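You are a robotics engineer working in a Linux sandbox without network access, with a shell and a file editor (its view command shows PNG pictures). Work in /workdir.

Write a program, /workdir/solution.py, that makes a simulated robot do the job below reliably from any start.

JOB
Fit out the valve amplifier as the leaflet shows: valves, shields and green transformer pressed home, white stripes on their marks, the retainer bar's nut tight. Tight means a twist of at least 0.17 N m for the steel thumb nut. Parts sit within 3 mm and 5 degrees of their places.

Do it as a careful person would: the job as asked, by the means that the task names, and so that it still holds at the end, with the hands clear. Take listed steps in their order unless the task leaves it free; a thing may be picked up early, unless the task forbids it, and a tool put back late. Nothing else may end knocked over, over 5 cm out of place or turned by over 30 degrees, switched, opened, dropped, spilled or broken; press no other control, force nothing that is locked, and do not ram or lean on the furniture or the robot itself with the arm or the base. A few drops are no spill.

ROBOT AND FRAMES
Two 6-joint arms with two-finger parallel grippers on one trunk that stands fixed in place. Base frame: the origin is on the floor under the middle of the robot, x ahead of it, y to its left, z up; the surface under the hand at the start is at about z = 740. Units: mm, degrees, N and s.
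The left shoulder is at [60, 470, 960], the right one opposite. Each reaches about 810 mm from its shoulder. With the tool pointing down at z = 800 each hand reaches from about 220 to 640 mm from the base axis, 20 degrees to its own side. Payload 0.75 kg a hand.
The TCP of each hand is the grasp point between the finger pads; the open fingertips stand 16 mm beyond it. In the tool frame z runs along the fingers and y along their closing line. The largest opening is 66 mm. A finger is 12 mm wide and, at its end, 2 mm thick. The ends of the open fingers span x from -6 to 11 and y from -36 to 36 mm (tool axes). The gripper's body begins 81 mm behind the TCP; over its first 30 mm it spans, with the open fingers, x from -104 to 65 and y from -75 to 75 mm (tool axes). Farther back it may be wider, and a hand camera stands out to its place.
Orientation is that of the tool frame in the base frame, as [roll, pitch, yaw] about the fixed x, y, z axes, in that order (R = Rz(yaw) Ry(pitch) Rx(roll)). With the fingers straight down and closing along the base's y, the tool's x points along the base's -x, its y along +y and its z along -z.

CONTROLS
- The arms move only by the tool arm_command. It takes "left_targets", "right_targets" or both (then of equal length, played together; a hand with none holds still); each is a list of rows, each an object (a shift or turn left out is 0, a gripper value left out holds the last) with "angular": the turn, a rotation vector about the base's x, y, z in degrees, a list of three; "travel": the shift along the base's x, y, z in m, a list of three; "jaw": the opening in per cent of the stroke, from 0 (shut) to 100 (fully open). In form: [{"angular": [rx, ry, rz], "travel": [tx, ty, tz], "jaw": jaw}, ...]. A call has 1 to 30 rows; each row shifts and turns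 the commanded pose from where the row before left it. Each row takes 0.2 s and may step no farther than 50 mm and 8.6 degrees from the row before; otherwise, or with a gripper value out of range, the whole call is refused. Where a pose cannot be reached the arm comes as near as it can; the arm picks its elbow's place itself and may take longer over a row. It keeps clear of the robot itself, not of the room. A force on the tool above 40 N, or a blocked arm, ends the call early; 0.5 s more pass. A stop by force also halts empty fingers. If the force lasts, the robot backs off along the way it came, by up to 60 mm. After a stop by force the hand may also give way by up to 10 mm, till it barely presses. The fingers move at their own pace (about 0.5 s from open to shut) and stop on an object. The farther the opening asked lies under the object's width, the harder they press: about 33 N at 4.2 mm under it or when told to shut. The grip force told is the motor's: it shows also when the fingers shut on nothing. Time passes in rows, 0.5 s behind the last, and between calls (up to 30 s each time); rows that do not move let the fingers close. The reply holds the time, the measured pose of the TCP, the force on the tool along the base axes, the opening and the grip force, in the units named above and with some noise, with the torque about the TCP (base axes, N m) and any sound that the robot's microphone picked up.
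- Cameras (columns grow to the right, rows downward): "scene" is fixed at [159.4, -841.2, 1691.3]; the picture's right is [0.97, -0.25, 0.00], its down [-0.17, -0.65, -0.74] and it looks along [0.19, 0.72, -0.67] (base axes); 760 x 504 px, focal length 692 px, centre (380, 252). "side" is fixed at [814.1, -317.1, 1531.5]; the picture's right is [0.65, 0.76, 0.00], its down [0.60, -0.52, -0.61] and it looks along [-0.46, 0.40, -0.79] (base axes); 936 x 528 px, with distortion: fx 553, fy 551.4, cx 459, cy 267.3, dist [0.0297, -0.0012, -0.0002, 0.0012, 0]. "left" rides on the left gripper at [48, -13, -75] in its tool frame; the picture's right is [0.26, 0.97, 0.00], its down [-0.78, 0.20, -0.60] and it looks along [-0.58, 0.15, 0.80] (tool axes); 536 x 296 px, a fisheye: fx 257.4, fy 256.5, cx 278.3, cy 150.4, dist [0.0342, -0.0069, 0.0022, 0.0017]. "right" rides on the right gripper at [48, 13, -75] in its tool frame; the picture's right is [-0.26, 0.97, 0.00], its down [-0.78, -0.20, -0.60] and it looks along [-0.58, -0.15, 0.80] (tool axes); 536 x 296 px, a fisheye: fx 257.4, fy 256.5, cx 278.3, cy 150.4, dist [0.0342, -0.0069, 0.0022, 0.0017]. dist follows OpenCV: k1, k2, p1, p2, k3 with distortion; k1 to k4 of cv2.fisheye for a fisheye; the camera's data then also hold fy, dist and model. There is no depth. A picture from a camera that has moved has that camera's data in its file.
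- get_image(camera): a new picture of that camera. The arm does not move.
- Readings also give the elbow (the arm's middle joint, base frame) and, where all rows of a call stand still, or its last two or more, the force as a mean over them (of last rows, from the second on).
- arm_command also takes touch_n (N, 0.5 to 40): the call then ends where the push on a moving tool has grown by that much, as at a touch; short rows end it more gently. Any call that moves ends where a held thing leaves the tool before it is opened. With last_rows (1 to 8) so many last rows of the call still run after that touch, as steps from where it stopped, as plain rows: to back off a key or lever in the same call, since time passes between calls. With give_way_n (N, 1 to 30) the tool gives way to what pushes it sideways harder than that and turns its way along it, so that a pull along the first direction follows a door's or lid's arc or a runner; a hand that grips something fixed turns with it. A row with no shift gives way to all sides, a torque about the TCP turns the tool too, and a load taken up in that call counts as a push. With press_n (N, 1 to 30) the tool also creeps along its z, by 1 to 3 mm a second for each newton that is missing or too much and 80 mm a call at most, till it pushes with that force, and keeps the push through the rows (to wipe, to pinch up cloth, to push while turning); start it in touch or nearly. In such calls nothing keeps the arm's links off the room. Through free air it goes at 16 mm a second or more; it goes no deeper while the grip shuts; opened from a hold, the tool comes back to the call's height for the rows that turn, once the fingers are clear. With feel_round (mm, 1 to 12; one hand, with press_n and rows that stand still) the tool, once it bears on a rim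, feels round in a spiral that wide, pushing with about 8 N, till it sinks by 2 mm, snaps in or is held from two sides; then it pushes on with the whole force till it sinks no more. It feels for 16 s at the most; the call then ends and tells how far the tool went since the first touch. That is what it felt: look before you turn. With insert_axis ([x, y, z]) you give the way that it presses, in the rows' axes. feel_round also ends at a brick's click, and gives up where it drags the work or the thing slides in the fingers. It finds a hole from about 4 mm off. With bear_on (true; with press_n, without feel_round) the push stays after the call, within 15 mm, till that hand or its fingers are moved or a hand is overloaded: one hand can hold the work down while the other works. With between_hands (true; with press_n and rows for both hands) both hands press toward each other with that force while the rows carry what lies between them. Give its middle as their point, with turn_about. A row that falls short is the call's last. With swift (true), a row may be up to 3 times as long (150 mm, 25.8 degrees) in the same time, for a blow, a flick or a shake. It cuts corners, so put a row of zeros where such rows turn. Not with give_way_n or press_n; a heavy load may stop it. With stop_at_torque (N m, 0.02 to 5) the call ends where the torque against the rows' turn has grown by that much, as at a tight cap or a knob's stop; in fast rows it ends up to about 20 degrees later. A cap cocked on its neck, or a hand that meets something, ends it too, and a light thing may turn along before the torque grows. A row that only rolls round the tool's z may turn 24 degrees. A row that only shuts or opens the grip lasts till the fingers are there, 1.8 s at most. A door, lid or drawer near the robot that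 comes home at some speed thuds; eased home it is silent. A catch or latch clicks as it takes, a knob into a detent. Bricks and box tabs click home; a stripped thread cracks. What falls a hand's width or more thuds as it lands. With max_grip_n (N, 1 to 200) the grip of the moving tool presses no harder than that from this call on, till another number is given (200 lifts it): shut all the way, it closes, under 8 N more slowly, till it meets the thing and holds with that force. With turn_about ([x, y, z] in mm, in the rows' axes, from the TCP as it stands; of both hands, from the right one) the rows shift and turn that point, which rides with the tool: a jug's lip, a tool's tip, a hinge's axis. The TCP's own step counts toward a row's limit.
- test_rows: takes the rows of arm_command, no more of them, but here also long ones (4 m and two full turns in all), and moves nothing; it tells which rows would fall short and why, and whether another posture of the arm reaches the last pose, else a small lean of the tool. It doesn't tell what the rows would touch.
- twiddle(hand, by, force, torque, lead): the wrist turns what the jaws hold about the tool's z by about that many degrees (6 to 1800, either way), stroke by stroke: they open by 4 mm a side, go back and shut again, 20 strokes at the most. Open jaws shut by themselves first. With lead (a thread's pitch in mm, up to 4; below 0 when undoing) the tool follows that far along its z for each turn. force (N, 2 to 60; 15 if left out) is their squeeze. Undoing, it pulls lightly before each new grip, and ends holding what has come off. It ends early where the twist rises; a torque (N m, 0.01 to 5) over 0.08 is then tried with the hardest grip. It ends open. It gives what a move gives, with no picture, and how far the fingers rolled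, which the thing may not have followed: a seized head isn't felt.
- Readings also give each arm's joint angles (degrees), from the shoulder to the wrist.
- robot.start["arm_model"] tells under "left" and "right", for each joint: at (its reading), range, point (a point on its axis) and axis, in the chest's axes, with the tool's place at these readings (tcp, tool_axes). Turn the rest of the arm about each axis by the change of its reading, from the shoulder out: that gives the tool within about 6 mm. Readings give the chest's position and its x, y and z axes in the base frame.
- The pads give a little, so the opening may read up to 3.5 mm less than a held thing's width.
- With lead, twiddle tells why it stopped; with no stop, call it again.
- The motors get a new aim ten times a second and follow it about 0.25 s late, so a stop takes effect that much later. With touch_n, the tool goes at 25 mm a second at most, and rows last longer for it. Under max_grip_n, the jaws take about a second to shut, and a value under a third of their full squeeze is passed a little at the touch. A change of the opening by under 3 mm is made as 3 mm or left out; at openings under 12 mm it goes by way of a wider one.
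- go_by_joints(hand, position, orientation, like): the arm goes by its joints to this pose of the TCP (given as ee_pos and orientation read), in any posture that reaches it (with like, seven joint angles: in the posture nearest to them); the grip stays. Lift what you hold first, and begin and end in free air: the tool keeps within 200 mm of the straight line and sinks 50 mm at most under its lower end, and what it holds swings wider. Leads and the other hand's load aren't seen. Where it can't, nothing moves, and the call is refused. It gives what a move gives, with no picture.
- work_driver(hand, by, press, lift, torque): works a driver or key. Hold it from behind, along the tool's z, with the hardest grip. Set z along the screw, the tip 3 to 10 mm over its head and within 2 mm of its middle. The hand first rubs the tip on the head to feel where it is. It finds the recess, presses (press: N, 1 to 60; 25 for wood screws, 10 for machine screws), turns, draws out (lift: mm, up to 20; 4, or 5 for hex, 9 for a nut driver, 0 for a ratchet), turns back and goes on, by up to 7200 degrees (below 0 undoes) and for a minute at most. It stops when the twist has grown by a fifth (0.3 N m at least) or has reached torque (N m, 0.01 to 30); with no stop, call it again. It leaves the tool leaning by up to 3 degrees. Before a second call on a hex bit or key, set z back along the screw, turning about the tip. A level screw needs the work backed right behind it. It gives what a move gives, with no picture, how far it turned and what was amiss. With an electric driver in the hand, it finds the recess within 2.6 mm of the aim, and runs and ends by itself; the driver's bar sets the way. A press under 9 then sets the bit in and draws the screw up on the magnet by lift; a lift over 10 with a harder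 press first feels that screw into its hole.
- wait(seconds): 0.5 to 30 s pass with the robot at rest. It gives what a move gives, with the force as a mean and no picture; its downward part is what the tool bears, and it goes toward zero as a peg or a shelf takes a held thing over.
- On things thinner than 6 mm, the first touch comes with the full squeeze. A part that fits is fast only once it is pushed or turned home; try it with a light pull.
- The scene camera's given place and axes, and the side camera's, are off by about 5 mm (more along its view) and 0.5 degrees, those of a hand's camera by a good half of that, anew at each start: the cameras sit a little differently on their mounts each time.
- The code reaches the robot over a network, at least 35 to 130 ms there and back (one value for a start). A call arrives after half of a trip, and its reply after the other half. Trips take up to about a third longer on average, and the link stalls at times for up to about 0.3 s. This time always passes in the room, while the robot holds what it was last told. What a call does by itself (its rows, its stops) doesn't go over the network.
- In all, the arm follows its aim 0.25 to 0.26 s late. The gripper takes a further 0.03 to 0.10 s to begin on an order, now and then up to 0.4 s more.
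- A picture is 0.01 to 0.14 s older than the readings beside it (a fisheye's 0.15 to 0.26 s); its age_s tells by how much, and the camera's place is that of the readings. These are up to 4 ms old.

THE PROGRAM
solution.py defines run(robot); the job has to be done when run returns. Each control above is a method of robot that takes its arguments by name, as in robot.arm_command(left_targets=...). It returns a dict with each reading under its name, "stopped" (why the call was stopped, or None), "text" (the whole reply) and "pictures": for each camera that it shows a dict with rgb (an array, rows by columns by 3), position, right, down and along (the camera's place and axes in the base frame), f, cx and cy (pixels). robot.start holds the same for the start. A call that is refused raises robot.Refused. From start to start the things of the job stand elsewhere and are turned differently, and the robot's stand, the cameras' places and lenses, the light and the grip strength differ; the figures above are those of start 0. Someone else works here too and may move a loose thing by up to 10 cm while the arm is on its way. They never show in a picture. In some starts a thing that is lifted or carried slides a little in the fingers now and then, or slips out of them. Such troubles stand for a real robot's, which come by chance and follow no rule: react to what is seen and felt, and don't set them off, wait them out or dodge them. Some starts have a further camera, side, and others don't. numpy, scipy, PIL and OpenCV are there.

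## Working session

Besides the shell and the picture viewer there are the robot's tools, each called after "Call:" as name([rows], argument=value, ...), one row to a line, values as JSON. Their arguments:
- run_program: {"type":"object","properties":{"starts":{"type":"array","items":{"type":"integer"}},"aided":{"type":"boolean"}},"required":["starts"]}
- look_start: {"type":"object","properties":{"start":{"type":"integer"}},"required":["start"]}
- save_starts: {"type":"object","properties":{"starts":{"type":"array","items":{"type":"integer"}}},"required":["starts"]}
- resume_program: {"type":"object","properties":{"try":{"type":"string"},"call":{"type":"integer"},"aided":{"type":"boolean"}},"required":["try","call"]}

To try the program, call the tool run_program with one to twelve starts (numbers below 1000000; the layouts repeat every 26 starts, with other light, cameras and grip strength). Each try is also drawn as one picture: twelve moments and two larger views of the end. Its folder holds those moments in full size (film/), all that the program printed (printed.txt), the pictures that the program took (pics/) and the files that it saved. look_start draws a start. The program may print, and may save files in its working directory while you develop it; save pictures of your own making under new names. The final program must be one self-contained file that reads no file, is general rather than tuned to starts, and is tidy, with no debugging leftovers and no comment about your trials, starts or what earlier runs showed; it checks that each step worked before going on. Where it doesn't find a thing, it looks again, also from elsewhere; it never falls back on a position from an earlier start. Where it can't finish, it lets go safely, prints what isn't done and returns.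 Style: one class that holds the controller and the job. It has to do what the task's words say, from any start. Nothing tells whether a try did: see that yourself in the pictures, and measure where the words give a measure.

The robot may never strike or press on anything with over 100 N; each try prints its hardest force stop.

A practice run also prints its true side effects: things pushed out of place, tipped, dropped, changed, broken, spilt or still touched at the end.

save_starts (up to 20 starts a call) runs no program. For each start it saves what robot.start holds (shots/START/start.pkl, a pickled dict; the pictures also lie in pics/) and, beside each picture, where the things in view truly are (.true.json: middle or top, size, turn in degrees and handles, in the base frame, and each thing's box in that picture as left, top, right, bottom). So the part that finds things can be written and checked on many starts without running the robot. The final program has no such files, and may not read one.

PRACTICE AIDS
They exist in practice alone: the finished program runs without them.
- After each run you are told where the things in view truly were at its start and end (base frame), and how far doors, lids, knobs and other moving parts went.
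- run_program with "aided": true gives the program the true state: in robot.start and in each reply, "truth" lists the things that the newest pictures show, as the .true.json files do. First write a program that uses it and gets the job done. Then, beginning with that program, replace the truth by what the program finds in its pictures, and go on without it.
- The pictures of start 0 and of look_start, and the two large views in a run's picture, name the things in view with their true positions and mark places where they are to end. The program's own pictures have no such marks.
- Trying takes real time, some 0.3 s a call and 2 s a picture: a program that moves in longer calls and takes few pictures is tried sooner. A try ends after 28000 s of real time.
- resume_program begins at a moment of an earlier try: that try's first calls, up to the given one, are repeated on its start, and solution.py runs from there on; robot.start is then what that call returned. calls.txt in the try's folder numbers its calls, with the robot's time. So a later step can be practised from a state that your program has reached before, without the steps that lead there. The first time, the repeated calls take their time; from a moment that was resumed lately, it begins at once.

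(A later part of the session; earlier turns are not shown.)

```bash
cd /workdir; cat src/75_fit.py src/80_job.py; cat dev/e16.py dev/harness.py dev/build.py dev/ed.py dev/lib.py dev/vw.py dev/tr3.py
```

```text
    # ---------------------------------------------------------------- putting parts on the amplifier

    def sight_again(self, views, amp):
        """The amplifier's pose as these views have it; once the bar is on, that tells best where the post is."""
        views = [self.past_load(view) for view in views]
        sighting = self.sight_amp(views, amp, (3.0, 0.7), (7, 3, 2, 1.5))
        for bar in (part for part in self.parts if part.kind == "bar" and part.home):
            foot, frame = self.home_pose("bar", POST, sighting.amp)
            fit = self.fit(views, "bar", foot, frame, (5.0, 5.0, 3.0, 1.0, 1.0, 8.0), (7, 3, 2))
            if fit.share > 0.45:
                return sighting.amp[0] + fit.foot - foot, sighting.amp[1]
        if sighting.share < 0.45:
            raise Trouble("the amplifier is not where it was")
        return sighting.amp

    def line_up(self, arm, spot, level):
        """Brings the held part's foot over a spot of the amplifier by sight; gives the amplifier's pose as this hand sees it."""
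        part, amp, views = arm.holds, self.amp, []
        frame, merit = self.best_turn(arm, *self.home_pose(part.kind, spot), False)
        if merit < -3.0:
            raise Trouble(f"the {NAMES[part.kind]} is held wrongly for its place")
        frame = amp[1].T @ frame
        place, axes = self.hand_for(part, self.on_amp(*spot, level + 14.0), amp[1] @ frame)
        points = self.on_amp(*spot, level) + rings({"bar": (45.0, -35.0), "nut": (30.0, -13.0)}.get(part.kind, (20.0, 0.0)))[::4]
        self.travel(arm, self.vantage(arm, place, axes, points, self.solids(part)), rest=2)
        views.append(self.inspect(arm))
        amp = self.sight_again(views, amp)
        self.travel(arm, self.joints_for(arm, *self.hand_for(part, self.on_amp(*spot, level + 14.0, amp), amp[1] @ frame)), rest=2)
        views.append(self.inspect(arm))
        amp = self.sight_again(views, amp)
        self.move(arm, *self.hand_for(part, self.on_amp(*spot, level + 6.0, amp), amp[1] @ frame), 6.0, rest=2)
        self.settle(arm, part.inside[0], self.on_amp(*spot, level + 6.0, amp), 4.0, 2.0)
        return amp

    def turn_of(self, arm, part, frame):
        """How far the part in this hand is turned about the upright of these axes."""
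        return bearing(frame.T @ self.held_pose(arm, part.inside)[1][:, 0])

    def free_turns(self, arm, part, foot, frame):
        """How far the hand can go round a seated part, either way from where it is."""
        turns = np.arange(-240.0, 241.0, 4.0)
        places, axes = self.hand_for(part, foot, frame @ spin(2, self.turn_of(arm, part, frame) + turns))
        merit = self.rate(arm, part.kind, foot, frame, places, axes, self.solids(part))
        free = merit > min(merit[50:71].max() - 2.5, 2.0, merit[60] - 0.3)
        return -4.0 * np.argmin(np.append(free[59::-1], False)), 4.0 * np.argmin(np.append(free[61:], False))

    def swivel(self, arm, foot, frame, angle):
        """Carries the hand round the axis of the seated part that it holds, bearing on it lightly."""
        part, strain = arm.holds, self.strain(arm, foot, 2.0)
        start, joints, path = self.turn_of(arm, part, frame), arm.joints, []
        count = int(abs(angle) / 6.0) + 1
        for share in np.arange(1, count + 1) / count:
            joints = self.joints_for(arm, *self.hand_for(part, foot, frame @ spin(2, start + share * angle)), joints)
            path.append(joints + strain)
        self.follow(arm, path, rest=2)

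    def regrip(self, arm, foot, frame, angle):
        """Lets a seated part go and takes it again this much farther round."""
        part = arm.holds
        self.put_at(part, foot, frame @ spin(2, self.turn_of(arm, part, frame)))
        self.release(arm)
        part.inside = (part.planned[0], part.planned[1] @ spin(2, bearing(part.planned[1].T @ part.inside[1][:, 0]) - angle))
        self.set_jaw(arm, self.opening_for(arm, part, *self.hand_for(part, foot, part.frame)), 1)
        self.reach_for(arm, part)
        self.clasp(arm, part)
        part.doubt = np.hypot(part.doubt, 0.7)

    def turn_by(self, arm, foot, frame, angle):
        """Turns a seated part, with new grips where the hand runs out of room."""
        part = arm.holds
        for _ in range(16):
            low, high = self.free_turns(arm, part, foot, frame)
            step = np.clip(angle, low - 2.0, high + 2.0)
            if abs(step) < min(abs(angle), 12.0):
                self.regrip(arm, foot, frame, np.clip(-angle - 12.0 * np.sign(angle), low, high))
                continue
            before = self.turn_of(arm, part, frame)
            self.swivel(arm, foot, frame, step)
            angle -= step + wrap(self.turn_of(arm, part, frame) - before - step)
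            if abs(angle) < 0.7:
                return
        raise Trouble(f"there is no room to turn the {NAMES[part.kind]}")

    def face(self, arm, foot, frame, angle):
        """Takes a seated part anew this much farther round, turning it back first as far as the hand lacks room."""
        while abs(angle) > 12.0:
            low, high = self.free_turns(arm, arm.holds, foot, frame)
            if high - low < 12.0:
                raise Trouble(f"there is no room to turn the {NAMES[arm.holds.kind]}")
            back = np.clip(np.clip(angle, low, high) - angle, low, high)
            if abs(back) > 4.0:
                self.swivel(arm, foot, frame, back)
            step = np.clip(angle, low - back, high - back)
            self.regrip(arm, foot, frame, step)
            angle -= step

    def stripe_to_mark(self, arm, foot, frame):
        """Takes a seated part so that the camera sees its stripe squarely, and turns it from there to the mark."""
        part = arm.holds
        for _ in range(8):
            view = self.inspect(arm, False)
            self.read_stripe(part, [view])
            camera, turn = bearing((view.place - part.foot) @ part.frame), self.turn_of(arm, part, frame)
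            if part.doubt < 2.3 and abs(turn) < 1.2:
                return
            if part.doubt < 2.3:
                self.turn_by(arm, foot, frame, -turn)
                part.doubt = min(part.doubt, 2.2)
            elif np.isfinite(part.doubt):
                self.face(arm, foot, frame, -camera)
            else:
                angles = wrap(np.arange(360.0) - camera)
                self.face(arm, foot, frame, angles[np.argmax(ndimage.uniform_filter1d(np.exp(-part.looked), 80, mode="wrap") * (400.0 - np.abs(angles)))])
        raise Trouble(f"the stripe of the {NAMES[part.kind]} could not be brought to its mark")

    def plug_in(self, arm, spot):
        """Seats the held valve or transformer in its socket, turns it to its mark and presses it home."""
        part = arm.holds
        amp = self.line_up(arm, spot, RIM)
        home, frame = self.home_pose(part.kind, spot, amp)
        sunk = self.land(arm, part.inside[0], self.on_amp(*spot, RIM, amp), RIM - SHAPES[part.kind].home)
        if sunk < (1.5 if part.kind == "small" else 5.0):
            raise Trouble(f"the {NAMES[part.kind]} did not go into its socket")
        seat = self.spot(arm, part.inside[0])
        if part.kind in STRIPES:
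            self.stripe_to_mark(arm, seat, frame)
            self.touch_down(arm, part.inside[0], seat - 2.0 * UP)
        self.press_home(arm, spot, seat, frame)

    def press_home(self, arm, spot, seat, frame):
        """Presses the held part in and lets it go; takes it anew if it does not snap or pops out again."""
        part = arm.holds
        for _ in range(3):
            self.sounds = []
            self.press(arm, part.inside[0], seat)
            self.put_at(part, seat, frame @ spin(2, self.turn_of(arm, part, frame)))
            if "snap" not in self.sounds:
                break
            self.release(arm)
            if self.sounds[-1] == "snap":
                part.home = spot
                self.put_at(part, *self.home_pose(part.kind, spot))
                return
            self.reach_for(arm, part)
            self.clasp(arm, part)
            if part.kind in STRIPES:
                self.stripe_to_mark(arm, seat, frame)
        raise Trouble(f"the {NAMES[part.kind]} did not snap in")

    def leave_home(self, arm, spot):
        part = arm.holds
        part.home = spot
        self.put_at(part, *self.home_pose(part.kind, spot))
        self.release(arm)

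    def cover(self, arm, spot):
        """Lowers the held shield over a small valve and presses it onto the socket."""
        part, shoulder = arm.holds, SHAPES["small"].home + SHAPES["small"].height - 5.5
        amp = self.line_up(arm, spot, shoulder + 3.0)
        point, axes, rim = part.inside[0], self.tool_pose(arm)[1], self.on_amp(*spot, RIM, amp)
        self.aim_over(arm, point, self.on_amp(*spot, shoulder, amp))
        self.sounds = []
        if self.touch_down(arm, point, self.on_amp(*spot, shoulder - 2.0, amp), False) > 1.5 or not self.lower(arm, point, rim + 2.0 * UP, axes):
            raise Trouble("the shield does not slide down over its valve")
        self.settle(arm, point, rim + 3.5 * UP, 0.6, 2.5)
        if self.touch_down(arm, point, rim - 8.0 * UP) > 4.5 and not self.seek(arm, point, rim, 2.8):
            raise Trouble("the shield does not go over its socket")
        self.touch_down(arm, point, rim - 10.0 * UP)
        if self.sounds[-1:] == ["pop"]:
            raise Trouble("a small valve popped out under its shield")
        self.press_home(arm, spot, np.append(rim[:2], self.spot(arm, point)[2]), amp[1])

    def onto_post(self, arm, depth):
        """Lines the hole of the held part up with the post and lets it sink this far."""
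        part = arm.holds
        amp = self.line_up(arm, POST, POST_TOP)
        if self.land(arm, part.inside[0], self.on_amp(*POST, POST_TOP, amp), depth) < 3.5:
            raise Trouble(f"the {NAMES[part.kind]} did not go onto the post")
        return amp

    def lay_bar(self, arm, spot):
        """Lowers the bar over the post till it lies on the post's shoulder and the large valves."""
        amp = self.onto_post(arm, 12.0)
        home, point = self.home_pose("bar", spot, amp)[0], arm.holds.inside[0]
        if self.touch_down(arm, point, home - 2.0 * UP) > 4.5 and not self.seek(arm, point, home, 2.0):
            raise Trouble("the retainer bar does not come down on the valves")
        self.leave_home(arm, spot)

    def screw_on(self, arm, spot):
        """Sets the nut on the post and turns it down, stroke by stroke, till the twist rises."""
        part = arm.holds
        frame = self.onto_post(arm, 9.0)[1]
        seat, twists, turned = self.spot(arm, part.inside[0]), [], 0.0
        while turned < 2.0 * 360.0 * NUT_RUN / PITCH:
            foot = seat - min(PITCH * turned / 360.0, NUT_RUN) * UP
            low, high = self.free_turns(arm, part, foot, frame)
            if high - low < 12.0:
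                raise Trouble("there is no room to turn the thumb nut")
            if twists or low > -20.0:
                self.regrip(arm, foot, frame, min(high, 150.0 + low))
                low -= min(high, 150.0 + low)
            self.swivel(arm, foot, frame, low)
            twists.append(self.reply[arm.side + "_torque"][2])
            turned -= low
            if len(twists) > 5 and min(twists[-2:]) > np.median(twists) + 0.2:
                self.leave_home(arm, spot)
                return
        raise Trouble("the thumb nut does not get tight")

    # ---------------------------------------------------------------- the job

    def take_stock(self, views):
        """Finds the bench, the fixtures and the parts in the views of a survey."""
        self.find_bench(views)
        self.find_fixtures(views)
        self.find_parts(views, (self.front + 5.0, self.back - 10.0), (self.middle - 290.0, self.middle + 290.0))
        self.back = max([self.back] + [part.foot[0] + SHAPES[part.kind].radius + 20.0 for part in self.parts])
        for part in self.parts:
            if part.kind == "bar":
                self.fixtures.append(np.array([*part.foot[:2], bearing(part.frame[:, 0]), 20.0, 24.0, 0.0, TABLE + 20.0]))
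            self.read_stripe(part, [view for view in views if np.linalg.norm(view.place - part.foot) < 480.0], self.solids(part))

    def steps(self):
        """The places to fill, in the leaflet's order; where that is free, the awkward ones first."""
        valves = self.in_order([(kind, spot) for kind, spots in SOCKETS.items() for spot in spots])
        return valves + self.in_order([("shield", spot) for spot in SOCKETS["small"]], valves) + [("bar", POST), ("nut", POST)]

    def advance(self, kind, spot):
        """Carries one part: to its place, or out of harm's way."""
        move = self.next_move(kind, spot)
        if move.merit < -3.0:
            raise Trouble(f"neither hand can take the {NAMES[kind]} to its place")
        self.take(move)
        if move.aside:
            self.set_down(move.arm, *move.aside)
        else:
            {"shield": self.cover, "bar": self.lay_bar, "nut": self.screw_on}.get(kind, self.plug_in)(move.arm, spot)
def checkpoint(robot):
    import glob, re
    t = robot.start['t']; best = None
    for p in sorted(glob.glob(f'/workdir/runs/*_start{here()}/printed.txt'), reverse=True):
        for name, call, tt in re.findall(r'dump (\S+) call (\d+) t (\S+)', open(p).read()):
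            if abs(float(tt) - t) < .051: return load(robot, os.path.dirname(p) + f'/{name}.pkl')
def run(robot):
    watch()
    if robot.start['t'] > 1:
        F, d = checkpoint(robot); upgrade(F); steps = d.get('steps')
        if not steps: F.take_stock(d['views']); steps = F.steps()
        del d
    else:
        F = Fitter(Spy(robot)); Log.quiet = True; views = F.survey(); dump(F, 'survey', views=views); Log.quiet = False; Log.views = []
        F.take_stock(views); del views; steps = F.steps()
    k = 0
    try:
        for kind, spot in steps:
            while not any(p.kind == kind and p.home == spot for p in F.parts):
                dump(F, f'm{k}', views=Log.views, steps=steps); Log.views = []; k += 1
                F.advance(kind, spot)
    except Exception:
        traceback.print_exc()
    dump(F, f'm{k}', views=Log.views, steps=steps)
import pickle, time, traceback, os
np.set_printoptions(precision=2, suppress=True, linewidth=170)
class Spy:
    def __init__(s, robot, first=0):
        s.r = robot; s.start = robot.start; s.Refused = robot.Refused; s.n = first; s.log = []; s.trace = None; s.truth = robot.start.get('truth')
    def __getattr__(s, name):
        def call(**kw):
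            o = getattr(s.r, name)(**kw); s.n += 1
            if 'heard' in o.get('text', ''): print('   HEARD', s.n, [l for l in o['text'].split('\n') if 'heard' in l])
            if s.trace and name == 'arm_command': s.trace(o)
            if o.get('truth'): s.truth = o['truth']
            s.log.append((s.n, name, kw, {k: v for k, v in o.items() if k != 'pictures'}))
            return o
        return call
< truncated lines 277-386 >
...index][i], m.source.axes[m.index][i]; P2, A2 = m.target.places[m.index][j], m.target.axes[m.index][j]
    print(p.kind, arm.side, 'merit %.1f' % m.merit, sh.grips[m.index[0]], LEANS[m.index[1]], bearing(A[:, 1]) - 90, bearing(A2[:, 1]) - 90)
    pad = np.array([PAD[0], 0, sh.depth])
    F.travel(arm, F.joints_for(arm, *F.raised(arm, F.joints_for(arm, P, A), P[2] + sh.height - sh.grips[m.index[0]][1] + 30))); F.set_jaw(arm, 2 * sh.radius + 16); views.append(F.look(arm))
    F.move(arm, P + 6 * UP, A); F.settle(arm, pad, P + A @ pad); show(F, arm, 'at'); views.append(F.look(arm))
    F.set_jaw(arm, 0); show(F, arm, 'shut'); views.append(F.look(arm))
    P, A1 = F.tool_pose(arm); p.cloud = (p.foot + F.cloud_of(p.kind) @ p.frame.T - P) @ A1; arm.holds = p
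    p.infoot = (p.foot - P) @ A1; p.infoot[1] = 0
    F.move(arm, *F.raised(arm, arm.joints, P[2] + 50)); views.append(F.look(arm))
    return arm, A2
def xhover(F, arm, p, goal, A, views, name, up=25):
    F.travel(arm, F.joints_for(arm, goal + up * UP - A @ p.infoot, A), rest=2); views.append(F.look(arm))
    F.move(arm, goal + 4 * UP - A @ p.infoot, A); F.settle(arm, p.infoot, goal + 3 * UP, 0.4); show(F, arm, 'near'); views.append(F.look(arm)); tru(F, name)
    return F.spot(arm) - 3 * UP
def xdone(F, arm, p, foot, frame, views, name):
    F.set_jaw(arm, 2 * SHAPES[p.kind].radius + 12); arm.holds = None; p.foot, p.frame = foot, frame; p.solid = F.solid_of(p.kind, foot, frame); views.append(F.look(arm))
    F.move(arm, *F.raised(arm, arm.joints, p.solid[6] + 40)); tru(F, name); views.append(F.look(arm))
def orbit(F, arm, centre, angle, step=5., rise=0., start=None):
    joints = arm.joints if start is None else start; P, A = F.tool_pose(arm, joints); path = []
    n = int(abs(angle) / step) + 1
    for u in np.arange(1, n + 1) / n:
        R = spin(2, angle * u); joints = F.joints_for(arm, centre + R @ (P - centre) + UP * rise * u, R @ A, joints); path.append(joints)
    return path
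def xset(F, arm, p, foot, A, views, name):
    G = xhover(F, arm, p, foot, A, views, name)
    for k in range(4):
        pass; show(F, arm, 'down')
        if F.spot(arm)[2] < G[2] + .7: break
    tru(F, name); F.send(arm, [arm.joints]); xdone(F, arm, p, foot, np.eye(3), views, name)
def xinsert(F, arm, p, q, A, views, name, press=True):
    s = F.on_amp(*q, RIM + 1); G = xhover(F, arm, p, s, A, views, name)
    xseek(F, arm, s, G); show(F, arm, 'sought'); tru(F, name); views.append(F.look(arm))
    if press: xpress(F, arm, s, name)

def tracer(F, arm):
    def t(o):
        keep = (arm.joints, F.reply); F.take_readings(o); show(F, arm, '  .'); arm.joints, F.reply = keep
    F.robot.trace = t

def tq_of(F, arm):
    P, A, pts, dirs = F.forward(arm, arm.joints); r = F.reply
    return -np.sum(dirs * (np.array(r[arm.side + '_torque']) + np.cross(P - 200 * A[:, 2] - pts, r[arm.side + '_force']) / 1000), 1)


def fmt(x, n=1): return np.array2string(np.round(np.asarray(x, float), n), separator=',').replace(' ', '')
class Log:
    depth = 0; views = []; quiet = False; nut = True
def watch():
    def hook(name, after, before=None):
        f = getattr(Fitter, name)
        def g(self, *a, **k):
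            n = getattr(self.robot, 'n', 0); st = before(self, *a, **k) if before else None
            try: r = f(self, *a, **k)
            except Trouble as e: print(f'  {name} raised: {e}'); raise
            m = after(self, r, st, *a, **k)
            if m and not Log.quiet: print(f'  #{self.robot.n} {name}({self.robot.n - n}) {m}')
            return r
        setattr(Fitter, name, g)
    def look(F, r, st, arm): Log.views.append(r); r.tag = len(Log.views) - 1; r.held = None
    hook('look', look)
    def nm(F, r, st, kind, spot):
        ax = r.part.frame.T @ r.axes
        return f'==== {kind} {spot}: {r.part.kind} at {fmt(r.part.foot, 0)} {r.arm.side} merit {r.merit:.1f} lean {np.degrees(np.arctan2(np.cross(ax[:, 1], UP) @ ax[:, 2], -ax[2, 2])):.0f} head {bearing(r.axes[:, 1]) - 90:.0f} h {((r.place + r.axes @ PAD - r.part.foot) @ r.part.frame)[2]:.0f} aside {r.aside and fmt(r.aside[0], 0)} t {F.reply["t"]:.0f}'
    hook('next_move', nm)
    def cf(F, r, st, part, views, steps):
        views[-1].held = (part.kind, part.foot, part.frame)
        return f'v{views[-1].tag} score {part.score:.2f} moved {fmt(part.foot - st)} z {part.foot[2]:.1f} tilt {fmt(np.degrees(part.frame[:2, 2]))}'
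    hook('confirm', cf, lambda F, part, views, steps: part.foot)
    def fit(F, r, st, *a, **k): Log.fit0 = getattr(Log, 'fit', r); Log.fit = r
    hook('fit', fit)
    def ins(F, r, st, arm, carried=True):
        p = arm.holds; r.held = (p.kind, p.foot, p.frame)
        return f'v{r.tag} share {Log.fit0.share:.2f}/{Log.fit.share:.2f} change {fmt((Log.fit0 if carried else Log.fit).change[:5])} gap {arm.gap}' + (f' SLIP {fmt(p.gripped[0] - st[0])}' if p.gripped is not st else '')
    hook('inspect', ins, lambda F, arm, *a: arm.holds.gripped)
    hook('read_stripe', lambda F, r, st, part, *a: part.kind in STRIPES and f'doubt {part.doubt:.1f} dir {bearing(part.frame[:, 0]):.1f} true {tdir(F, part)}')
    def sa(F, r, st, *a, **k): Log.sight = r
    hook('sight_amp', sa)
    def sg(F, r, st, views, amp):
        views[-1].amp = r
        return f'fit {Log.fit.share:.2f} share {Log.sight.share:.2f} n {Log.sight.count} off {fmt(r[0] - F.amp[0])} {fmt(untwist(r[1] @ F.amp[1].T))}' + err(F, views[-1].arm, r)
    def err(F, arm, amp):
        p = arm.holds; T = F.robot.truth
        if not T or not p: return ''
        a = [t for t in T if t['name'] == 'valve amplifier']; foot, frame = F.held_pose(arm); c = foot + frame[:, 2] * SHAPES[p.kind].height / 2
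        q = sorted([t for t in T if NAMES[p.kind].split()[0] in t['name']], key=lambda t: np.linalg.norm(t['centre'] - c))
        if not a or not q: return ''
        a, q = a[0], q[0]; tr = spin(2, -a['yaw']) @ (np.array(q['centre']) - [*a['centre'][:2], DECK]) + (0, 1, 0); es = (c - amp[0]) @ amp[1]
        return f' | true-est (tool x,y,z) {fmt((amp[1] @ (tr - es)) @ spin(2, bearing(F.tool_pose(arm)[1][:, 1]) - 90))} tilt {q["tilt"]} est {fmt(np.degrees((amp[1].T @ frame)[:2, 2]))}'
    hook('sight_again', sg)
    def se(F, r, st, arm, point, goal, within=1.2, height=1.8):
        m = F.spot(arm, point) - goal
        if np.hypot(*m[:2]) > within or abs(m[2]) > height: return 'MISS ' + fmt(m)
    hook('settle', se)
    hook('touch_down', lambda F, r, st, arm, point, goal, *a: fmt(F.spot(arm, point) - goal))
    hook('regrip', lambda F, r, st, arm, foot, frame, angle: f'{angle:.0f} gap {arm.gap}')
    hook('aim_over', lambda F, r, st, arm, point, goal: fmt(F.spot(arm, point) - goal))
    hook('seek', lambda F, r, st, arm, point, goal, *a: f'{r} {fmt(F.spot(arm, point) - goal)}')
    hook('lower', lambda F, r, st, arm, point, goal, *a: not r and f'{r} {fmt(F.spot(arm, point) - goal)}')
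    hook('press', lambda F, r, st, arm, point, goal: f'{r} {fmt(F.spot(arm, point) - goal)}')
    def sw(F, r, st, arm, foot, frame, angle):
        m = f'{angle:.1f} turn {F.turn_of(arm, arm.holds, frame):.1f} off {fmt(F.spot(arm, arm.holds.inside[0]) - foot)} Tz {F.reply[arm.side + "_torque"][2]:.2f}'
        if arm.holds.kind == 'nut' and F.robot.truth and Log.nut:
            F.robot.get_image(camera='side'); m += ' ' + ' '.join(f"{t['name'][:9]} {fmt(t['centre'], 0)} {t['yaw']}" for t in F.robot.truth if t['name'][:5] in ('steel', 'retai') or 'valve ampl' in t['name']) + ' large ' + str([t['centre'][2] for t in F.robot.truth if 'large' in t['name']])
        return m
    hook('swivel', sw)
def tdir(F, p):
    q = sorted([t for t in F.robot.truth or [] if NAMES[p.kind].split()[0] in t['name']], key=lambda t: np.linalg.norm(t['centre'] - p.foot - 30 * UP))
    return q and (wrap(q[0]['yaw'] - 90), q[0]['tilt'])
def upgrade(F):
    for k, v in dict().items(): F.__dict__.setdefault(k, v)
    F.sounds = []
    for p in F.parts:
        if not hasattr(p, 'doubt'): p.doubt = 5. if p.stripe_known else np.inf
    for a in F.arms.values():
        if not hasattr(a, 'view'): a.view = [s.view for s in F.sightings if s.view.arm is a][-1]
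def here():
    return int(os.getcwd().split('start')[-1].split('_')[0])
import glob,sys,os
root=os.path.dirname(os.path.abspath(__file__))+'/..'
def core(): return ''.join(open(f).read() for f in sorted(glob.glob(root+'/src/[0-8]*.py')))
if __name__=='__main__':
    tail=open(root+'/dev/harness.py').read()+''.join(open(f).read() for f in sys.argv[1:]) if len(sys.argv)>1 else open(root+'/src/99_run.py').read()
    open(root+'/solution.py','w').write(core().rstrip()+'\n\n\n'+tail)
    compile(open(root+'/solution.py').read(),'solution.py','exec')
def sub(path, old, new):
    path='/workdir/'+path; s=open(path).read(); assert s.count(old)==1, (path, s.count(old), old); open(path,'w').write(s.replace(old,new,1))
def fn(path, name, new):
    """replace a whole method"""
    import re
    path='/workdir/'+path; s=open(path).read()
    m=re.search(r'^(    @staticmethod\n)?    def '+name+r'\(.*?(?=^    def |^    @static|^    # ---|\Z)', s, re.S|re.M); assert m, name
    tail='\n' if m.end()<len(s) and new.strip() else ''
    open(path,'w').write(s[:m.start()]+(new.strip('\n')+'\n' if new.strip() else '')+tail+s[m.end():])
import sys,os,pickle,time,json,glob
sys.path.insert(0,os.path.dirname(os.path.abspath(__file__)))
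import build
open('/tmp/core_%d.py'%os.getpid(),'w').write(build.core())
exec(compile(build.core(),'/tmp/core_%d.py'%os.getpid(),'exec'))
from mont import mont
np.set_printoptions(precision=2, suppress=True, linewidth=170)
class Fake:
    Refused=Exception
    def __init__(s,start): s.start=start
def things(s):
    th={}
    for f in glob.glob(f'/workdir/shots/{s%26}/pics/*.true.json'):
        for t in json.load(open(f))['things']: th[(t['name'],tuple(t['centre']))]=t
    return list(th.values())
def draw(view,pts,col=(0,255,255),im=None,k=3):
    if im is None: im=cv2.resize(np.clip(view.rgb,0,255).astype(np.uint8),None,fx=k,fy=k,interpolation=cv2.INTER_CUBIC)
    for p in np.reshape(pts,(-1,2)):
        if np.all(np.abs(p)<5000): cv2.circle(im,tuple(np.rint((p+.5)*k-.5).astype(int).tolist()),1,col,-1)
    return im
exec(open(os.path.dirname(os.path.abspath(__file__))+'/harness.py').read())
def get(path):
    F,d=load(Fake({}),path); return F,d
def slab(views,O,U,W,ur,vr,res,grid=10,gamma=.65):
    uu,vv=np.meshgrid(np.arange(*ur,res),np.arange(vr[1],vr[0],-res)); P=np.array(O,float)+uu[...,None]*U+vv[...,None]*W; ims=[]
    for v in views:
        uv=Fitter.project(v,P).astype(np.float32); ims.append(cv2.remap(v.rgb,uv[...,0],uv[...,1],cv2.INTER_CUBIC))
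    im=(255*np.clip(np.median(ims,0)/255,0,1)**gamma).astype(np.uint8).copy()
    if not grid: return im
    for g in range(int(np.ceil(ur[0]/grid))*grid,int(ur[1]),grid):
        x=int(round((g-ur[0])/res)); cv2.putText(im,str(g),(x-8,12),0,.3,(0,255,255))
        for g2 in range(int(np.ceil(vr[0]/grid))*grid,int(vr[1]),grid): cv2.circle(im,(x,int(round((vr[1]-g2)/res))),1,(0,255,255),-1)
    for g in range(int(np.ceil(vr[0]/grid))*grid,int(vr[1]),grid): cv2.putText(im,str(g),(1,int(round((vr[1]-g)/res))+3),0,.3,(0,255,255))
    return im
def sideview(v,P,w,zr,res,z0=740,**k):
    d=np.r_[P[:2],0]-v.place; U=unit(np.array([d[1],-d[0],0])); return slab([v],[P[0],P[1],z0],U,UP,(-w,w),zr,res,**k)
def save(im,path='/tmp/m.png'): cv2.imwrite(path,np.ascontiguousarray(im[...,::-1]))

KIND={'large valve': 'large', 'small valve': 'small', 'green transformer': 'green', 'valve shield': 'shield', 'steel thumb nut': 'nut', 'retainer bar': 'bar', 'valve rack':'rack','wooden rest':'rest'}
SURV=sorted(glob.glob('/workdir/runs/03[12]_start*/survey.pkl'),key=lambda p:int(p.split('start')[1].split('/')[0]))
def sno(p): return int(p.split('start')[1].split('/')[0])
def truth_in(F,s):
    th=things(s); a=[t for t in th if t['name']=='valve amplifier'][0]; dy=wrap(bearing(F.amp[1][:,0])-a['yaw']); R=spin(2,dy*.5); out=[]
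    for t in th:
        if t['name'] in KIND:
            c=F.on_amp(0,1,0)*(1,1,0)+R@(np.array(t['centre'],float)-[*a['centre'][:2],0]); out.append(Record(kind=KIND[t['name']],c=c,t=t))
    return out
def overlay(v,kind,foot,frame,k=4,pad=14,gamma=.7,pose=None):
    place=v.place
    E=Fitter.outline(kind,(place-foot)@frame); uv=np.vstack([Fitter.project(v,foot+p[x]@frame.T) for p,_,_,x in E])
    im=cv2.resize((255*np.clip(v.rgb/235,0,1)**gamma).astype(np.uint8),None,fx=k,fy=k,interpolation=cv2.INTER_CUBIC); draw(v,uv,(255,0,255),im,k)
    a=np.clip(uv.min(0)-pad,0,None).astype(int)*k; b=np.clip(uv.max(0)+pad,20,None).astype(int)*k
    return im[min(a[1],im.shape[0]-8):b[1],min(a[0],im.shape[1]-8):b[0]]
def crops(F,V,c,n=5,half=55,size=260):
    c=np.array(c,float); L=[]
    for v in V:
        uv=F.project(v,c[None]); 
        if F.sample(F.layer(v,'open'),uv)[0]>.99: L.append((np.linalg.norm(c-v.place),v))
    out=[]
    for d,v in sorted(L,key=lambda e:e[0])[:n]:
        e=unit(c-v.place); U=unit(np.cross(e,[1,0,0.01])); W=np.cross(U,e)
        out.append(slab([Record(**{**v.__dict__,'rgb':v.rgb.astype(np.float32)})],c,U,W,(-half,half),(-half,half),2*half/size,grid=0,gamma=.75))
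    return out
from lib import *
def pic(F,v,k=2,ov=True):
    im=cv2.resize((255*np.clip(v.rgb/240,0,1)**.75).astype(np.uint8),None,fx=k,fy=k,interpolation=cv2.INTER_CUBIC)
    if ov and getattr(v,'held',None):
        kind,foot,frame=v.held; E=Fitter.outline(kind,(v.place-foot)@frame); draw(v,np.vstack([Fitter.project(v,foot+p[x]@frame.T) for p,_,_,x in E]),(255,0,255),im,k)
    if ov and getattr(v,'amp',None):
        E=F.amp_outline((v.place-v.amp[0])@v.amp[1]); draw(v,Fitter.project(v,v.amp[0]+np.vstack([e[0] for e in E])@v.amp[1].T),(0,255,255),im,k)
    return im
if __name__=='__main__':
    F,d=get(glob.glob('/workdir/runs/'+sys.argv[1]+'.pkl')[0]); V=d['views']; idx=[int(a) for a in sys.argv[3:]] or range(len(V))
    mont([pic(F,V[i]) for i in idx],'/tmp/m.png',int(sys.argv[2]),min(1,1.75/int(sys.argv[2])),list(idx))
from lib import *
F,d=get(glob.glob('/workdir/runs/'+sys.argv[1]+'.pkl')[0]); a,b=int(sys.argv[2]),int(sys.argv[3]); V=d['views']; arm=V[-1].arm
kind,foot,frame=V[-1].held; P,A=V[-1].tool; pt=(foot-P)@A; ax=A.T@frame[:,2]
spots=[F.on_amp(*q,0) for s in list(SOCKETS.values())+[[POST]] for q in s]; ref=min(spots,key=lambda s:np.hypot(*(s-foot)[:2]))*(1,1,0)
for n,name,kw,r in d['log']:
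    if n>b or n<a: continue
    if name=='get_image':
        T=r.get('truth') or []; print(n,'image',[(t['name'][:7],t['centre'][2],t['tilt']) for t in T if t['centre'][2]>815 and 'ampl' not in t['name']]); continue
    F.take_readings(r); P,A=F.tool_pose(arm); rows=kw.get(arm.side+'_targets',[]); f=lambda v,n=1:' '.join(f'%5.{n}f'%x for x in v)
    print(n,'cmd',f(sum(np.array(x['travel'])*1000 for x in rows)),'| foot',f(P+A@pt-ref),'tilt',f(np.degrees((A@ax)[:2])),'| F',f(r[arm.side+'_force']),'| tq/k',f(tq_of(F,arm)/STIFFNESS,2),'gap',arm.gap,[l for l in r['text'].split('\n') if 'heard' in l] or '')
```

```bash
cd /workdir; sed -n 1,60p dev/harness.py; ls runs | tail -30; cat runs/042_start0/printed.txt | tail -50
```

```text
import pickle, time, traceback, os
np.set_printoptions(precision=2, suppress=True, linewidth=170)
class Spy:
    def __init__(s, robot, first=0):
        s.r = robot; s.start = robot.start; s.Refused = robot.Refused; s.n = first; s.log = []; s.trace = None; s.truth = robot.start.get('truth')
    def __getattr__(s, name):
        def call(**kw):
            o = getattr(s.r, name)(**kw); s.n += 1
            if 'heard' in o.get('text', ''): print('   HEARD', s.n, [l for l in o['text'].split('\n') if 'heard' in l])
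            if s.trace and name == 'arm_command': s.trace(o)
            if o.get('truth'): s.truth = o['truth']
            s.log.append((s.n, name, kw, {k: v for k, v in o.items() if k != 'pictures'}))
            return o
        return call
def slim(F, views):
    for v in views:
        v.layers = {}
def dump(F, name, **extra):
    d = {k: v for k, v in F.__dict__.items() if k != 'robot'}
    class P(pickle.Pickler):
        def reducer_override(self, o):
            if type(o) is Record and hasattr(o, 'layers'):
                st = dict(o.__dict__); st['layers'] = {}; st['rgb'] = np.clip(o.rgb, 0, 255).astype(np.uint8)
                return Record, (), st
            return NotImplemented
    P(open(name + '.pkl', 'wb')).dump(dict(state=d, call=F.robot.n, log=F.robot.log, **extra)); F.robot.log = []
    print('dump', name, 'call', F.robot.n, 't', F.reply['t'])
def load(robot, path):
    d = pickle.load(open(path, 'rb')); F = Fitter.__new__(Fitter); F.__dict__.update(d['state']); F.robot = Spy(robot, d['call'])
    F.outlines = {}
    if not hasattr(F, 'field'): F.field = np.full(FIELD_SIZE, 99.0, np.float32)
    for a in F.arms.values():
        if not hasattr(a, 'aim'): a.aim = a.joints + a.lead; a.slid = np.zeros(6)
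    for v in list(d.get('views', [])) + [s.view for s in F.sightings]:
        if v.rgb is not None: v.rgb = np.clip(np.rint(v.rgb), 0, 255).astype(np.uint8)
    return F, d
def truth_things(s):
    import glob, json
    th = {}
    for f in glob.glob(f'/workdir/shots/{s%26}/pics/*.true.json'):
        for t in json.load(open(f))['things']: th[(t['name'], tuple(t['centre']))] = t
    return list(th.values())
def from_truth(F, s):
    th = truth_things(s); a = [t for t in th if t['name'] == 'valve amplifier'][0]
    off = F.on_amp(0, 1, DECK)[:2] - a['centre'][:2]; F.parts = []; F.fixtures = []; F.body = F.body_cloud(); F.back = 680.
    for t in th:
        k = {'large valve': 'large', 'small valve': 'small', 'green transformer': 'green', 'valve shield': 'shield', 'steel thumb nut': 'nut', 'retainer bar': 'bar'}.get(t['name'])
        c = np.array(t['centre'], float) + [*off, 0]; z = t['size']
        if k and k != 'bar': F.parts.append(Record(kind=k, c=c, t=t, solid=np.array([*c[:2], 0, 0, 0, z[0] / 2 if t['tilt'] < 45 else 30, t['foot_top_z'][1]])))
        elif k: F.parts.append(Record(kind=k, c=c, t=t, solid=np.array([*c[:2], t['yaw'], z[0] / 2, z[1] / 2, 0, t['foot_top_z'][1]])))
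        elif t['name'] != 'valve amplifier': F.fixtures.append(np.array([*c[:2], t['yaw'], z[0] / 2, z[1] / 2, 0, t['foot_top_z'][1]]))
def recal(F):
    old = F.sightings; F.sightings = []
    for g in old: F.add_sighting(F.sight_amp(g.view, F.amp, (4, 2), (4, 2, 1.5)))
    F.calibrate(); F.calibrate()
def near(F, x, y): return min(F.parts, key=lambda p: np.hypot(p.c[0] - x, p.c[1] - y))
def closeup(F, arm, target, turn, lean, dist, off=22):
    target = np.array(target, float); axes = attitude(bearing(target - arm.shoulder) + turn, lean)
    for d in np.arange(dist, 300, 8.):
        place = target - axes @ (d * np.array([-np.sin(np.radians(off)), 0, np.cos(np.radians(off))]) + (48, 0, -75))
025_start0
026_start0
027_start0
028_start0
029_start0
030_start0
031_start0
031_start1
031_start2
031_start3
031_start4
031_start5
032_start10
032_start14
032_start15
032_start16
032_start17
032_start18
032_start6
032_start7
033_start0
034_start0
035_start0
036_start0
037_start0
038_start0
039_start0
040_start0
041_start0
042_start0
  #655 swivel(2) -80.0 turn -176.0 off [-0.5,-0.2,-0.] Tz 0.13 valve amp [461.,57.,822.] -93.0 retainer  [498.,19.,888.] -92.0 steel thu [499.,18.,904.] 5.0 large [840.0, 840.0]
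  #664 regrip(9) 76 gap 24.0
  #666 swivel(2) -76.0 turn 108.1 off [-0.1,-0.,0.2] Tz 0.15 valve amp [461.,57.,822.] -93.0 retainer  [498.,19.,888.] -92.0 steel thu [499.,18.,903.] -74.0 large [840.0, 840.0]
  #675 regrip(9) 80 gap 24.5
  #677 swivel(2) -80.0 turn 27.9 off [-0.4,-0.2,-0.2] Tz 0.14 valve amp [461.,57.,822.] -93.0 retainer  [498.,19.,888.] -92.0 steel thu [499.,18.,903.] -155.0 large [840.0, 840.0]
  #688 regrip(11) 80 gap 24.2
  #690 swivel(2) -80.0 turn -52.4 off [-0.,-0.1,0.3] Tz 0.16 valve amp [461.,57.,822.] -93.0 retainer  [498.,19.,888.] -92.0 steel thu [499.,18.,903.] 125.0 large [840.0, 840.0]
  #703 regrip(13) 80 gap 23.0
  #705 swivel(2) -80.0 turn -132.7 off [-0.3,0.1,0.3] Tz 0.16 valve amp [461.,57.,822.] -93.0 retainer  [498.,19.,888.] -92.0 steel thu [499.,18.,903.] 47.0 large [840.0, 840.0]
  #717 settle(1) MISS [0.6,-0.4,2.]
  #718 regrip(13) 80 gap 23.0
  #720 swivel(2) -80.0 turn 147.0 off [-0.1,-0.4,0.] Tz 0.17 valve amp [461.,57.,822.] -93.0 retainer  [498.,19.,888.] -92.0 steel thu [499.,18.,903.] -40.0 large [840.0, 840.0]
  #728 regrip(8) 84 gap 23.5
  #730 swivel(2) -84.0 turn 62.7 off [-0.2,0.4,-0.1] Tz 0.14 valve amp [461.,57.,822.] -93.0 retainer  [498.,19.,888.] -92.0 steel thu [499.,18.,902.] -131.0 large [840.0, 840.0]
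  #740 regrip(10) 84 gap 23.2
  #742 swivel(2) -84.0 turn -21.6 off [-0.1,0.3,-0.1] Tz 0.16 valve amp [461.,57.,822.] -93.0 retainer  [498.,19.,888.] -93.0 steel thu [499.,18.,902.] 139.0 large [840.0, 840.0]
  #752 regrip(10) 84 gap 23.5
  #754 swivel(2) -84.0 turn -105.8 off [-0.3,-0.,0.2] Tz 0.15 valve amp [461.,57.,822.] -93.0 retainer  [498.,19.,888.] -93.0 steel thu [499.,18.,902.] 49.0 large [840.0, 840.0]
  #764 regrip(10) 80 gap 23.8
  #766 swivel(2) -80.0 turn 174.2 off [-0.3,0.1,-0.1] Tz 0.14 valve amp [461.,57.,822.] -93.0 retainer  [498.,19.,888.] -93.0 steel thu [499.,18.,902.] -34.0 large [840.0, 840.0]
  #776 regrip(10) 84 gap 24.2
  #778 swivel(2) -84.0 turn 90.2 off [-0.3,0.2,0.3] Tz 0.12 valve amp [461.,57.,822.] -93.0 retainer  [498.,19.,888.] -93.0 steel thu [499.,18.,901.] -120.0 large [840.0, 840.0]
  #786 settle(1) MISS [-1.6,-0.3,0.3]
  #789 regrip(11) 84 gap 24.2
  #791 swivel(2) -84.0 turn 6.0 off [-0.1,-0.1,-0.2] Tz 0.17 valve amp [461.,57.,822.] -93.0 retainer  [498.,19.,888.] -93.0 steel thu [499.,18.,901.] 153.0 large [840.0, 840.0]
  #799 settle(1) MISS [-1.1,0.5,0.2]
  #800 regrip(9) 84 gap 24.5
  #802 swivel(2) -84.0 turn -78.1 off [0.,-0.,0.] Tz 0.16 valve amp [461.,57.,822.] -93.0 retainer  [498.,19.,888.] -93.0 steel thu [499.,18.,901.] 69.0 large [840.0, 840.0]
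  #810 lower(3) False [-0.8,3.5,1.5]
  regrip raised: the fingers met something over a thumb nut
Traceback (most recent call last):
  File "solution.py", line 2009, in run
    F.advance(kind, spot)
    ~~~~~~~~~^^^^^^^^^^^^
  File "solution.py", line 1746, in advance
    {"shield": self.cover, "bar": self.lay_bar, "nut": self.screw_on}.get(kind, self.plug_in)(move.arm, spot)
    ~~~~~~~~~~~~~~~~~~~~~~~~~~~~~~~~~~~~~~~~~~~~~~~~~~~~~~~~~~~~~~~~~~~~~~~~~~~~~~~~~~~~~~~~~^^^^^^^^^^^^^^^^
  File "solution.py", line 1709, in screw_on
    self.regrip(arm, foot, frame, min(high, 150.0 + low))
    ~~~~~~~~~~~^^^^^^^^^^^^^^^^^^^^^^^^^^^^^^^^^^^^^^^^^^
  File "solution.py", line 1924, in g
    try: r = f(self, *a, **k)
             ~^^^^^^^^^^^^^^^
  File "solution.py", line 1573, in regrip
    self.reach_for(arm, part)
    ~~~~~~~~~~~~~~^^^^^^^^^^^
  File "solution.py", line 1402, in reach_for
    raise Trouble(f"the fingers met something over a {NAMES[part.kind]}")
<run_path>.Trouble: the fingers met something over a thumb nut
dump m1 call 810 t 1243.1
```

View /workdir/start0/pics/000_scene.png

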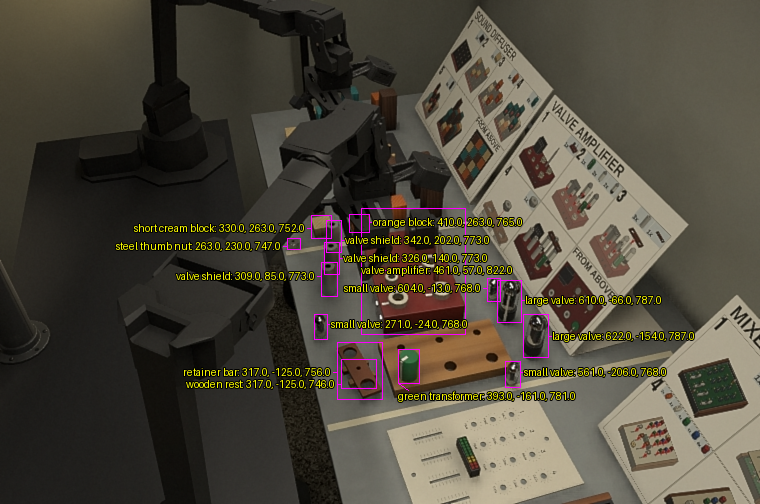

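```bash
cd /workdir/dev; export PYTHONPATH=$PYTHONPATH:.; python3 tr3.py '042*/m1' 776 810; grep -n "HEARD\|====" ../runs/037_start0/printed.txt | cut -c1-170
```

```text
776 cmd   0.0   0.0   0.0 | foot   2.2  -0.3 895.3 tilt  -0.0  -1.2 | F  12.5 -17.1  11.3 | tq/k  0.03  1.19  0.50 -0.39 -0.62 -0.13 gap 24.2 
777 cmd   2.6   5.0  -8.0 | foot   0.2  -1.5 895.6 tilt   0.2  -0.9 | F -22.2  19.5   0.1 | tq/k  0.02  1.82  0.09  0.37  0.74  0.20 gap 24.0 
778 image [('retaine', 888.0, 0), ('large v', 840.0, 0), ('large v', 840.0, 0), ('small v', 824.0, 0), ('green t', 824.0, 0), ('valve s', 824.0, 0), ('valve s', 824.0, 0), ('valve s', 823.0, 0), ('steel t', 901.0, 0)]
779 cmd  -1.5   1.1   7.8 | foot  -0.1  -1.4 895.8 tilt   0.2  -0.9 | F -18.0  14.8  -3.0 | tq/k -0.15  0.84 -0.04  0.08  0.85  0.18 gap 24.0 
780 cmd   0.0   0.0   0.0 | foot  -2.4  -0.2 898.3 tilt   0.9  -1.3 | F -20.6  18.5  -4.5 | tq/k  0.08  0.67 -0.15 -0.02  0.51  0.04 gap 48.0 
781 cmd   0.3   0.3  18.6 | foot  -1.3  -0.5 917.2 tilt   0.8  -1.3 | F -17.8  17.3  -5.2 | tq/k  0.28  0.53 -0.10 -0.16  0.46  0.04 gap 48.0 
782 cmd   0.0   0.0   0.0 | foot  -1.2  -0.6 917.3 tilt   0.8  -1.3 | F -15.9  13.8  -5.1 | tq/k -0.02  0.31 -0.11 -0.13  0.42 -0.02 gap 48.0 
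783 cmd   2.2  -5.4   6.4 | foot   3.4  -1.6 916.7 tilt  -0.3  -1.3 | F -18.2  23.3  -3.6 | tq/k -0.09  0.87 -0.13 -0.09 -0.49 -0.09 gap 48.0 
784 cmd  -4.3  -0.4  -0.9 | foot   3.1  -1.6 915.7 tilt  -0.4  -1.5 | F   8.4 -10.3   5.0 | tq/k  0.17  0.27  0.19  0.05 -0.12 -0.03 gap 48.0 
785 cmd   0.7   1.8   2.9 | foot   0.2  -0.7 899.0 tilt   0.1  -1.2 | F  21.0 -27.5   2.4 | tq/k  0.17 -1.49  0.06  0.12 -0.49  0.07 gap 48.0 
786 cmd   0.5   0.5 -28.0 | foot  -0.2  -1.0 895.5 tilt   0.2  -1.2 | F  -0.4  -0.8   3.4 | tq/k -0.16  0.67  0.15  0.08 -0.18  0.04 gap 48.0 
787 cmd   1.3   0.2   1.6 | foot   1.4  -0.1 892.8 tilt   0.3  -1.0 | F  -0.8  -0.6   2.2 | tq/k -0.18  0.39  0.07  0.09 -0.34  0.02 gap 48.0 
788 cmd  -1.0  -1.8  22.7 | foot   0.5  -1.0 893.9 tilt   0.4  -0.8 | F  12.0 -16.3  -1.2 | tq/k -0.04 -1.30 -0.03  0.14  0.09  0.03 gap 48.0 
789 cmd   0.0   0.0   0.0 | foot   0.8  -0.6 894.0 tilt   0.3  -0.8 | F  19.3 -26.1   1.9 | tq/k  0.03 -1.49  0.05 -0.00 -0.69  0.06 gap 24.2 
790 cmd   2.0   6.7 -35.3 | foot   0.4  -0.4 893.7 tilt  -0.2  -0.8 | F -22.8  18.0  -0.3 | tq/k -0.30  1.69  0.06  0.03  0.78  0.00 gap 24.2 
791 image [('retaine', 888.0, 0), ('large v', 840.0, 0), ('large v', 840.0, 0), ('small v', 824.0, 0), ('green t', 824.0, 0), ('valve s', 824.0, 0), ('valve s', 824.0, 0), ('valve s', 823.0, 0), ('steel t', 901.0, 0)]
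792 cmd   0.4  -0.7   7.9 | foot   0.3  -0.4 893.8 tilt  -0.2  -0.9 | F -23.5  19.8  -0.3 | tq/k -0.12  1.77  0.05 -0.00  0.71  0.07 gap 24.2 
793 cmd   0.0   0.0   0.0 | foot   0.8   0.1 893.5 tilt  -0.3  -1.0 | F   6.1  -5.9   3.4 | tq/k -0.12  0.15  0.11 -0.05 -0.51 -0.06 gap 48.2 
794 cmd   1.0   0.5  21.0 | foot   1.2   0.6 917.4 tilt  -0.5  -1.1 | F -24.3  20.9  -5.9 | tq/k -0.07  0.83 -0.12 -0.14  0.49  0.01 gap 48.2 
795 cmd   0.0   0.0   0.0 | foot   1.3   0.5 917.5 tilt  -0.5  -1.1 | F -21.1  19.0  -5.3 | tq/k  0.08  0.71 -0.12 -0.14  0.38  0.03 gap 48.2 
796 cmd  -0.4  -5.7   5.9 | foot   2.8   0.1 917.4 tilt  -0.2  -1.1 | F -15.7  19.9  -4.0 | tq/k -0.11  0.52 -0.20 -0.18 -0.51  0.04 gap 48.2 
797 cmd  -2.3  -1.6   4.7 | foot   2.6  -1.7 902.2 tilt  -0.2  -0.7 | F  18.3 -25.6   2.5 | tq/k -0.10 -1.34  0.06  0.05 -0.52  0.06 gap 48.2 
798 cmd  -1.2   0.9  -6.1 | foot   0.2  -0.2 894.9 tilt   0.3  -0.9 | F  19.6 -26.3   1.8 | tq/k  0.05 -1.47  0.08  0.09 -0.47  0.02 gap 48.2 
799 cmd   0.9  -0.4   0.3 | foot   0.2  -0.2 895.2 tilt   0.3  -0.9 | F   6.6  -9.3  -2.9 | tq/k -0.06 -1.25 -0.14  0.07 -0.05  0.04 gap 48.2 
800 cmd   0.0   0.0   0.0 | foot   0.2  -0.2 895.3 tilt   0.3  -0.8 | F   1.9  -1.8  -1.4 | tq/k  0.06 -0.32 -0.01  0.30  0.40  0.06 gap 24.5 
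801 cmd   0.5   5.6 -30.5 | foot   0.5   0.3 895.3 tilt  -0.3  -1.0 | F -21.4  19.4  -0.9 | tq/k  0.15  1.56  0.03  0.33  0.74  0.11 gap 24.5 
802 image [('retaine', 888.0, 0), ('large v', 840.0, 0), ('large v', 840.0, 0), ('small v', 824.0, 0), ('green t', 824.0, 0), ('valve s', 824.0, 0), ('valve s', 824.0, 0), ('valve s', 823.0, 0), ('steel t', 901.0, 0)]
803 cmd   0.4  -0.6   8.2 | foot   0.4   0.3 895.4 tilt  -0.3  -1.1 | F -23.3  18.9  -3.1 | tq/k -0.24  1.14 -0.07  0.27  0.74  0.16 gap 24.5 
804 cmd   0.0   0.0   0.0 | foot  -0.4  -0.1 897.2 tilt  -0.1  -1.0 | F -19.7  16.9  -4.8 | tq/k -0.05  0.49 -0.18  0.17  0.46  0.08 gap 48.5 
805 cmd  -0.0   0.1  18.9 | foot  -0.9  -1.0 919.8 tilt  -0.2  -0.7 | F -23.7  20.3  -6.6 | tq/k -0.08  0.65 -0.16 -0.15  0.48 -0.00 gap 48.5 
806 cmd   0.0   0.0   0.0 | foot  -0.4  -0.9 920.2 tilt  -0.2  -0.7 | F -22.9  20.7  -5.6 | tq/k  0.11  0.85 -0.10 -0.13  0.48 -0.02 gap 48.5 
807 cmd   0.2  -3.1  -0.5 | foot   3.2  -0.7 919.7 tilt  -0.5  -1.2 | F   3.8  -5.8   6.5 | tq/k -0.04  0.85  0.24 -0.16 -0.51 -0.02 gap 48.5 
808 cmd  -1.9  -1.6  11.6 | foot  -0.1  -1.7 902.1 tilt   0.4  -0.7 | F  19.7 -28.5   2.7 | tq/k -0.23 -1.48  0.07 -0.07 -0.50  0.02 gap 48.5 
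809 cmd   1.7   2.0  -7.7 | foot   1.7  -1.0 902.4 tilt  -0.1  -1.0 | F  15.5 -20.7   2.7 | tq/k  0.07 -0.98  0.07 -0.12 -0.50 -0.04 gap 48.5 
810 cmd  -3.1   1.0  -5.0 | foot   0.6   3.0 896.2 tilt   0.2  -1.9 | F   1.6  -0.8  -3.0 | tq/k  0.14 -0.63 -0.10  0.06  0.38 -0.00 gap 48.5 
5:  #67 next_move(0) ==== large (0.0, 41.0): large at [617.,-157.,739.] right merit 10.5 lean 25 head 40 h 59 aside [324.,16.,740.] t 91
14:  #92 next_move(0) ==== large (0.0, 41.0): large at [605.,-69.,740.] right merit 9.2 lean 40 head 62 h 44 aside [274.,166.,740.] t 156
22:  #119 next_move(0) ==== large (0.0, 41.0): large at [325.,19.,740.] left merit 10.5 lean 25 head -90 h 59 aside None t 205
66:   HEARD 193 ['heard: snap']
69:  #197 next_move(0) ==== small (26.0, -41.0): small at [600.,-16.,741.] right merit 8.7 lean 45 head 58 h 43 aside None t 321
81:   HEARD 230 ['heard: snap']
84:  #234 next_move(0) ==== small (-26.0, -41.0): small at [557.,-210.,739.] right merit 8.9 lean 30 head -268 h 43 aside None t 384
95:   HEARD 263 ['heard: snap']
98:  #267 next_move(0) ==== small (-78.0, -41.0): small at [267.,-26.,740.] left merit 10.5 lean 15 head -120 h 43 aside None t 442
110:   HEARD 298 ['heard: snap']
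113:  #302 next_move(0) ==== green (80.0, -41.0): green at [388.,-164.,749.] right merit 10.5 lean 15 head 90 h 54 aside None t 497
148:   HEARD 363 ['heard: snap']
149:   HEARD 364 ['heard: pop']
152:  #367 next_move(0) ==== large (74.0, 41.0): large at [274.,170.,743.] right merit 9.0 lean 35 head 54 h 59 aside None t 590
181:   HEARD 421 ['heard: snap']
184:  #425 next_move(0) ==== shield (26.0, -41.0): shield at [338.,199.,740.] left merit 8.9 lean 15 head -110 h 45 aside None t 671
199:   HEARD 465 ['heard: snap']
202:  #469 next_move(0) ==== shield (-26.0, -41.0): shield at [321.,137.,739.] left merit 9.3 lean 15 head -67 h 32 aside None t 738
212:   HEARD 497 ['heard: pop']
214:   HEARD 498 ['heard: snap']
219:  #507 next_move(0) ==== shield (-78.0, -41.0): shield at [305.,83.,739.] left merit 9.4 lean 15 head 9 h 32 aside None t 793
229:   HEARD 530 ['heard: pop']
231:   HEARD 531 ['heard: snap']
232:   HEARD 534 ['heard: pop']
237:  #542 next_move(0) ==== bar (37.0, 41.0): bar at [312.,-127.,750.] left merit 6.1 lean 30 head -80 h 10 aside None t 844
```

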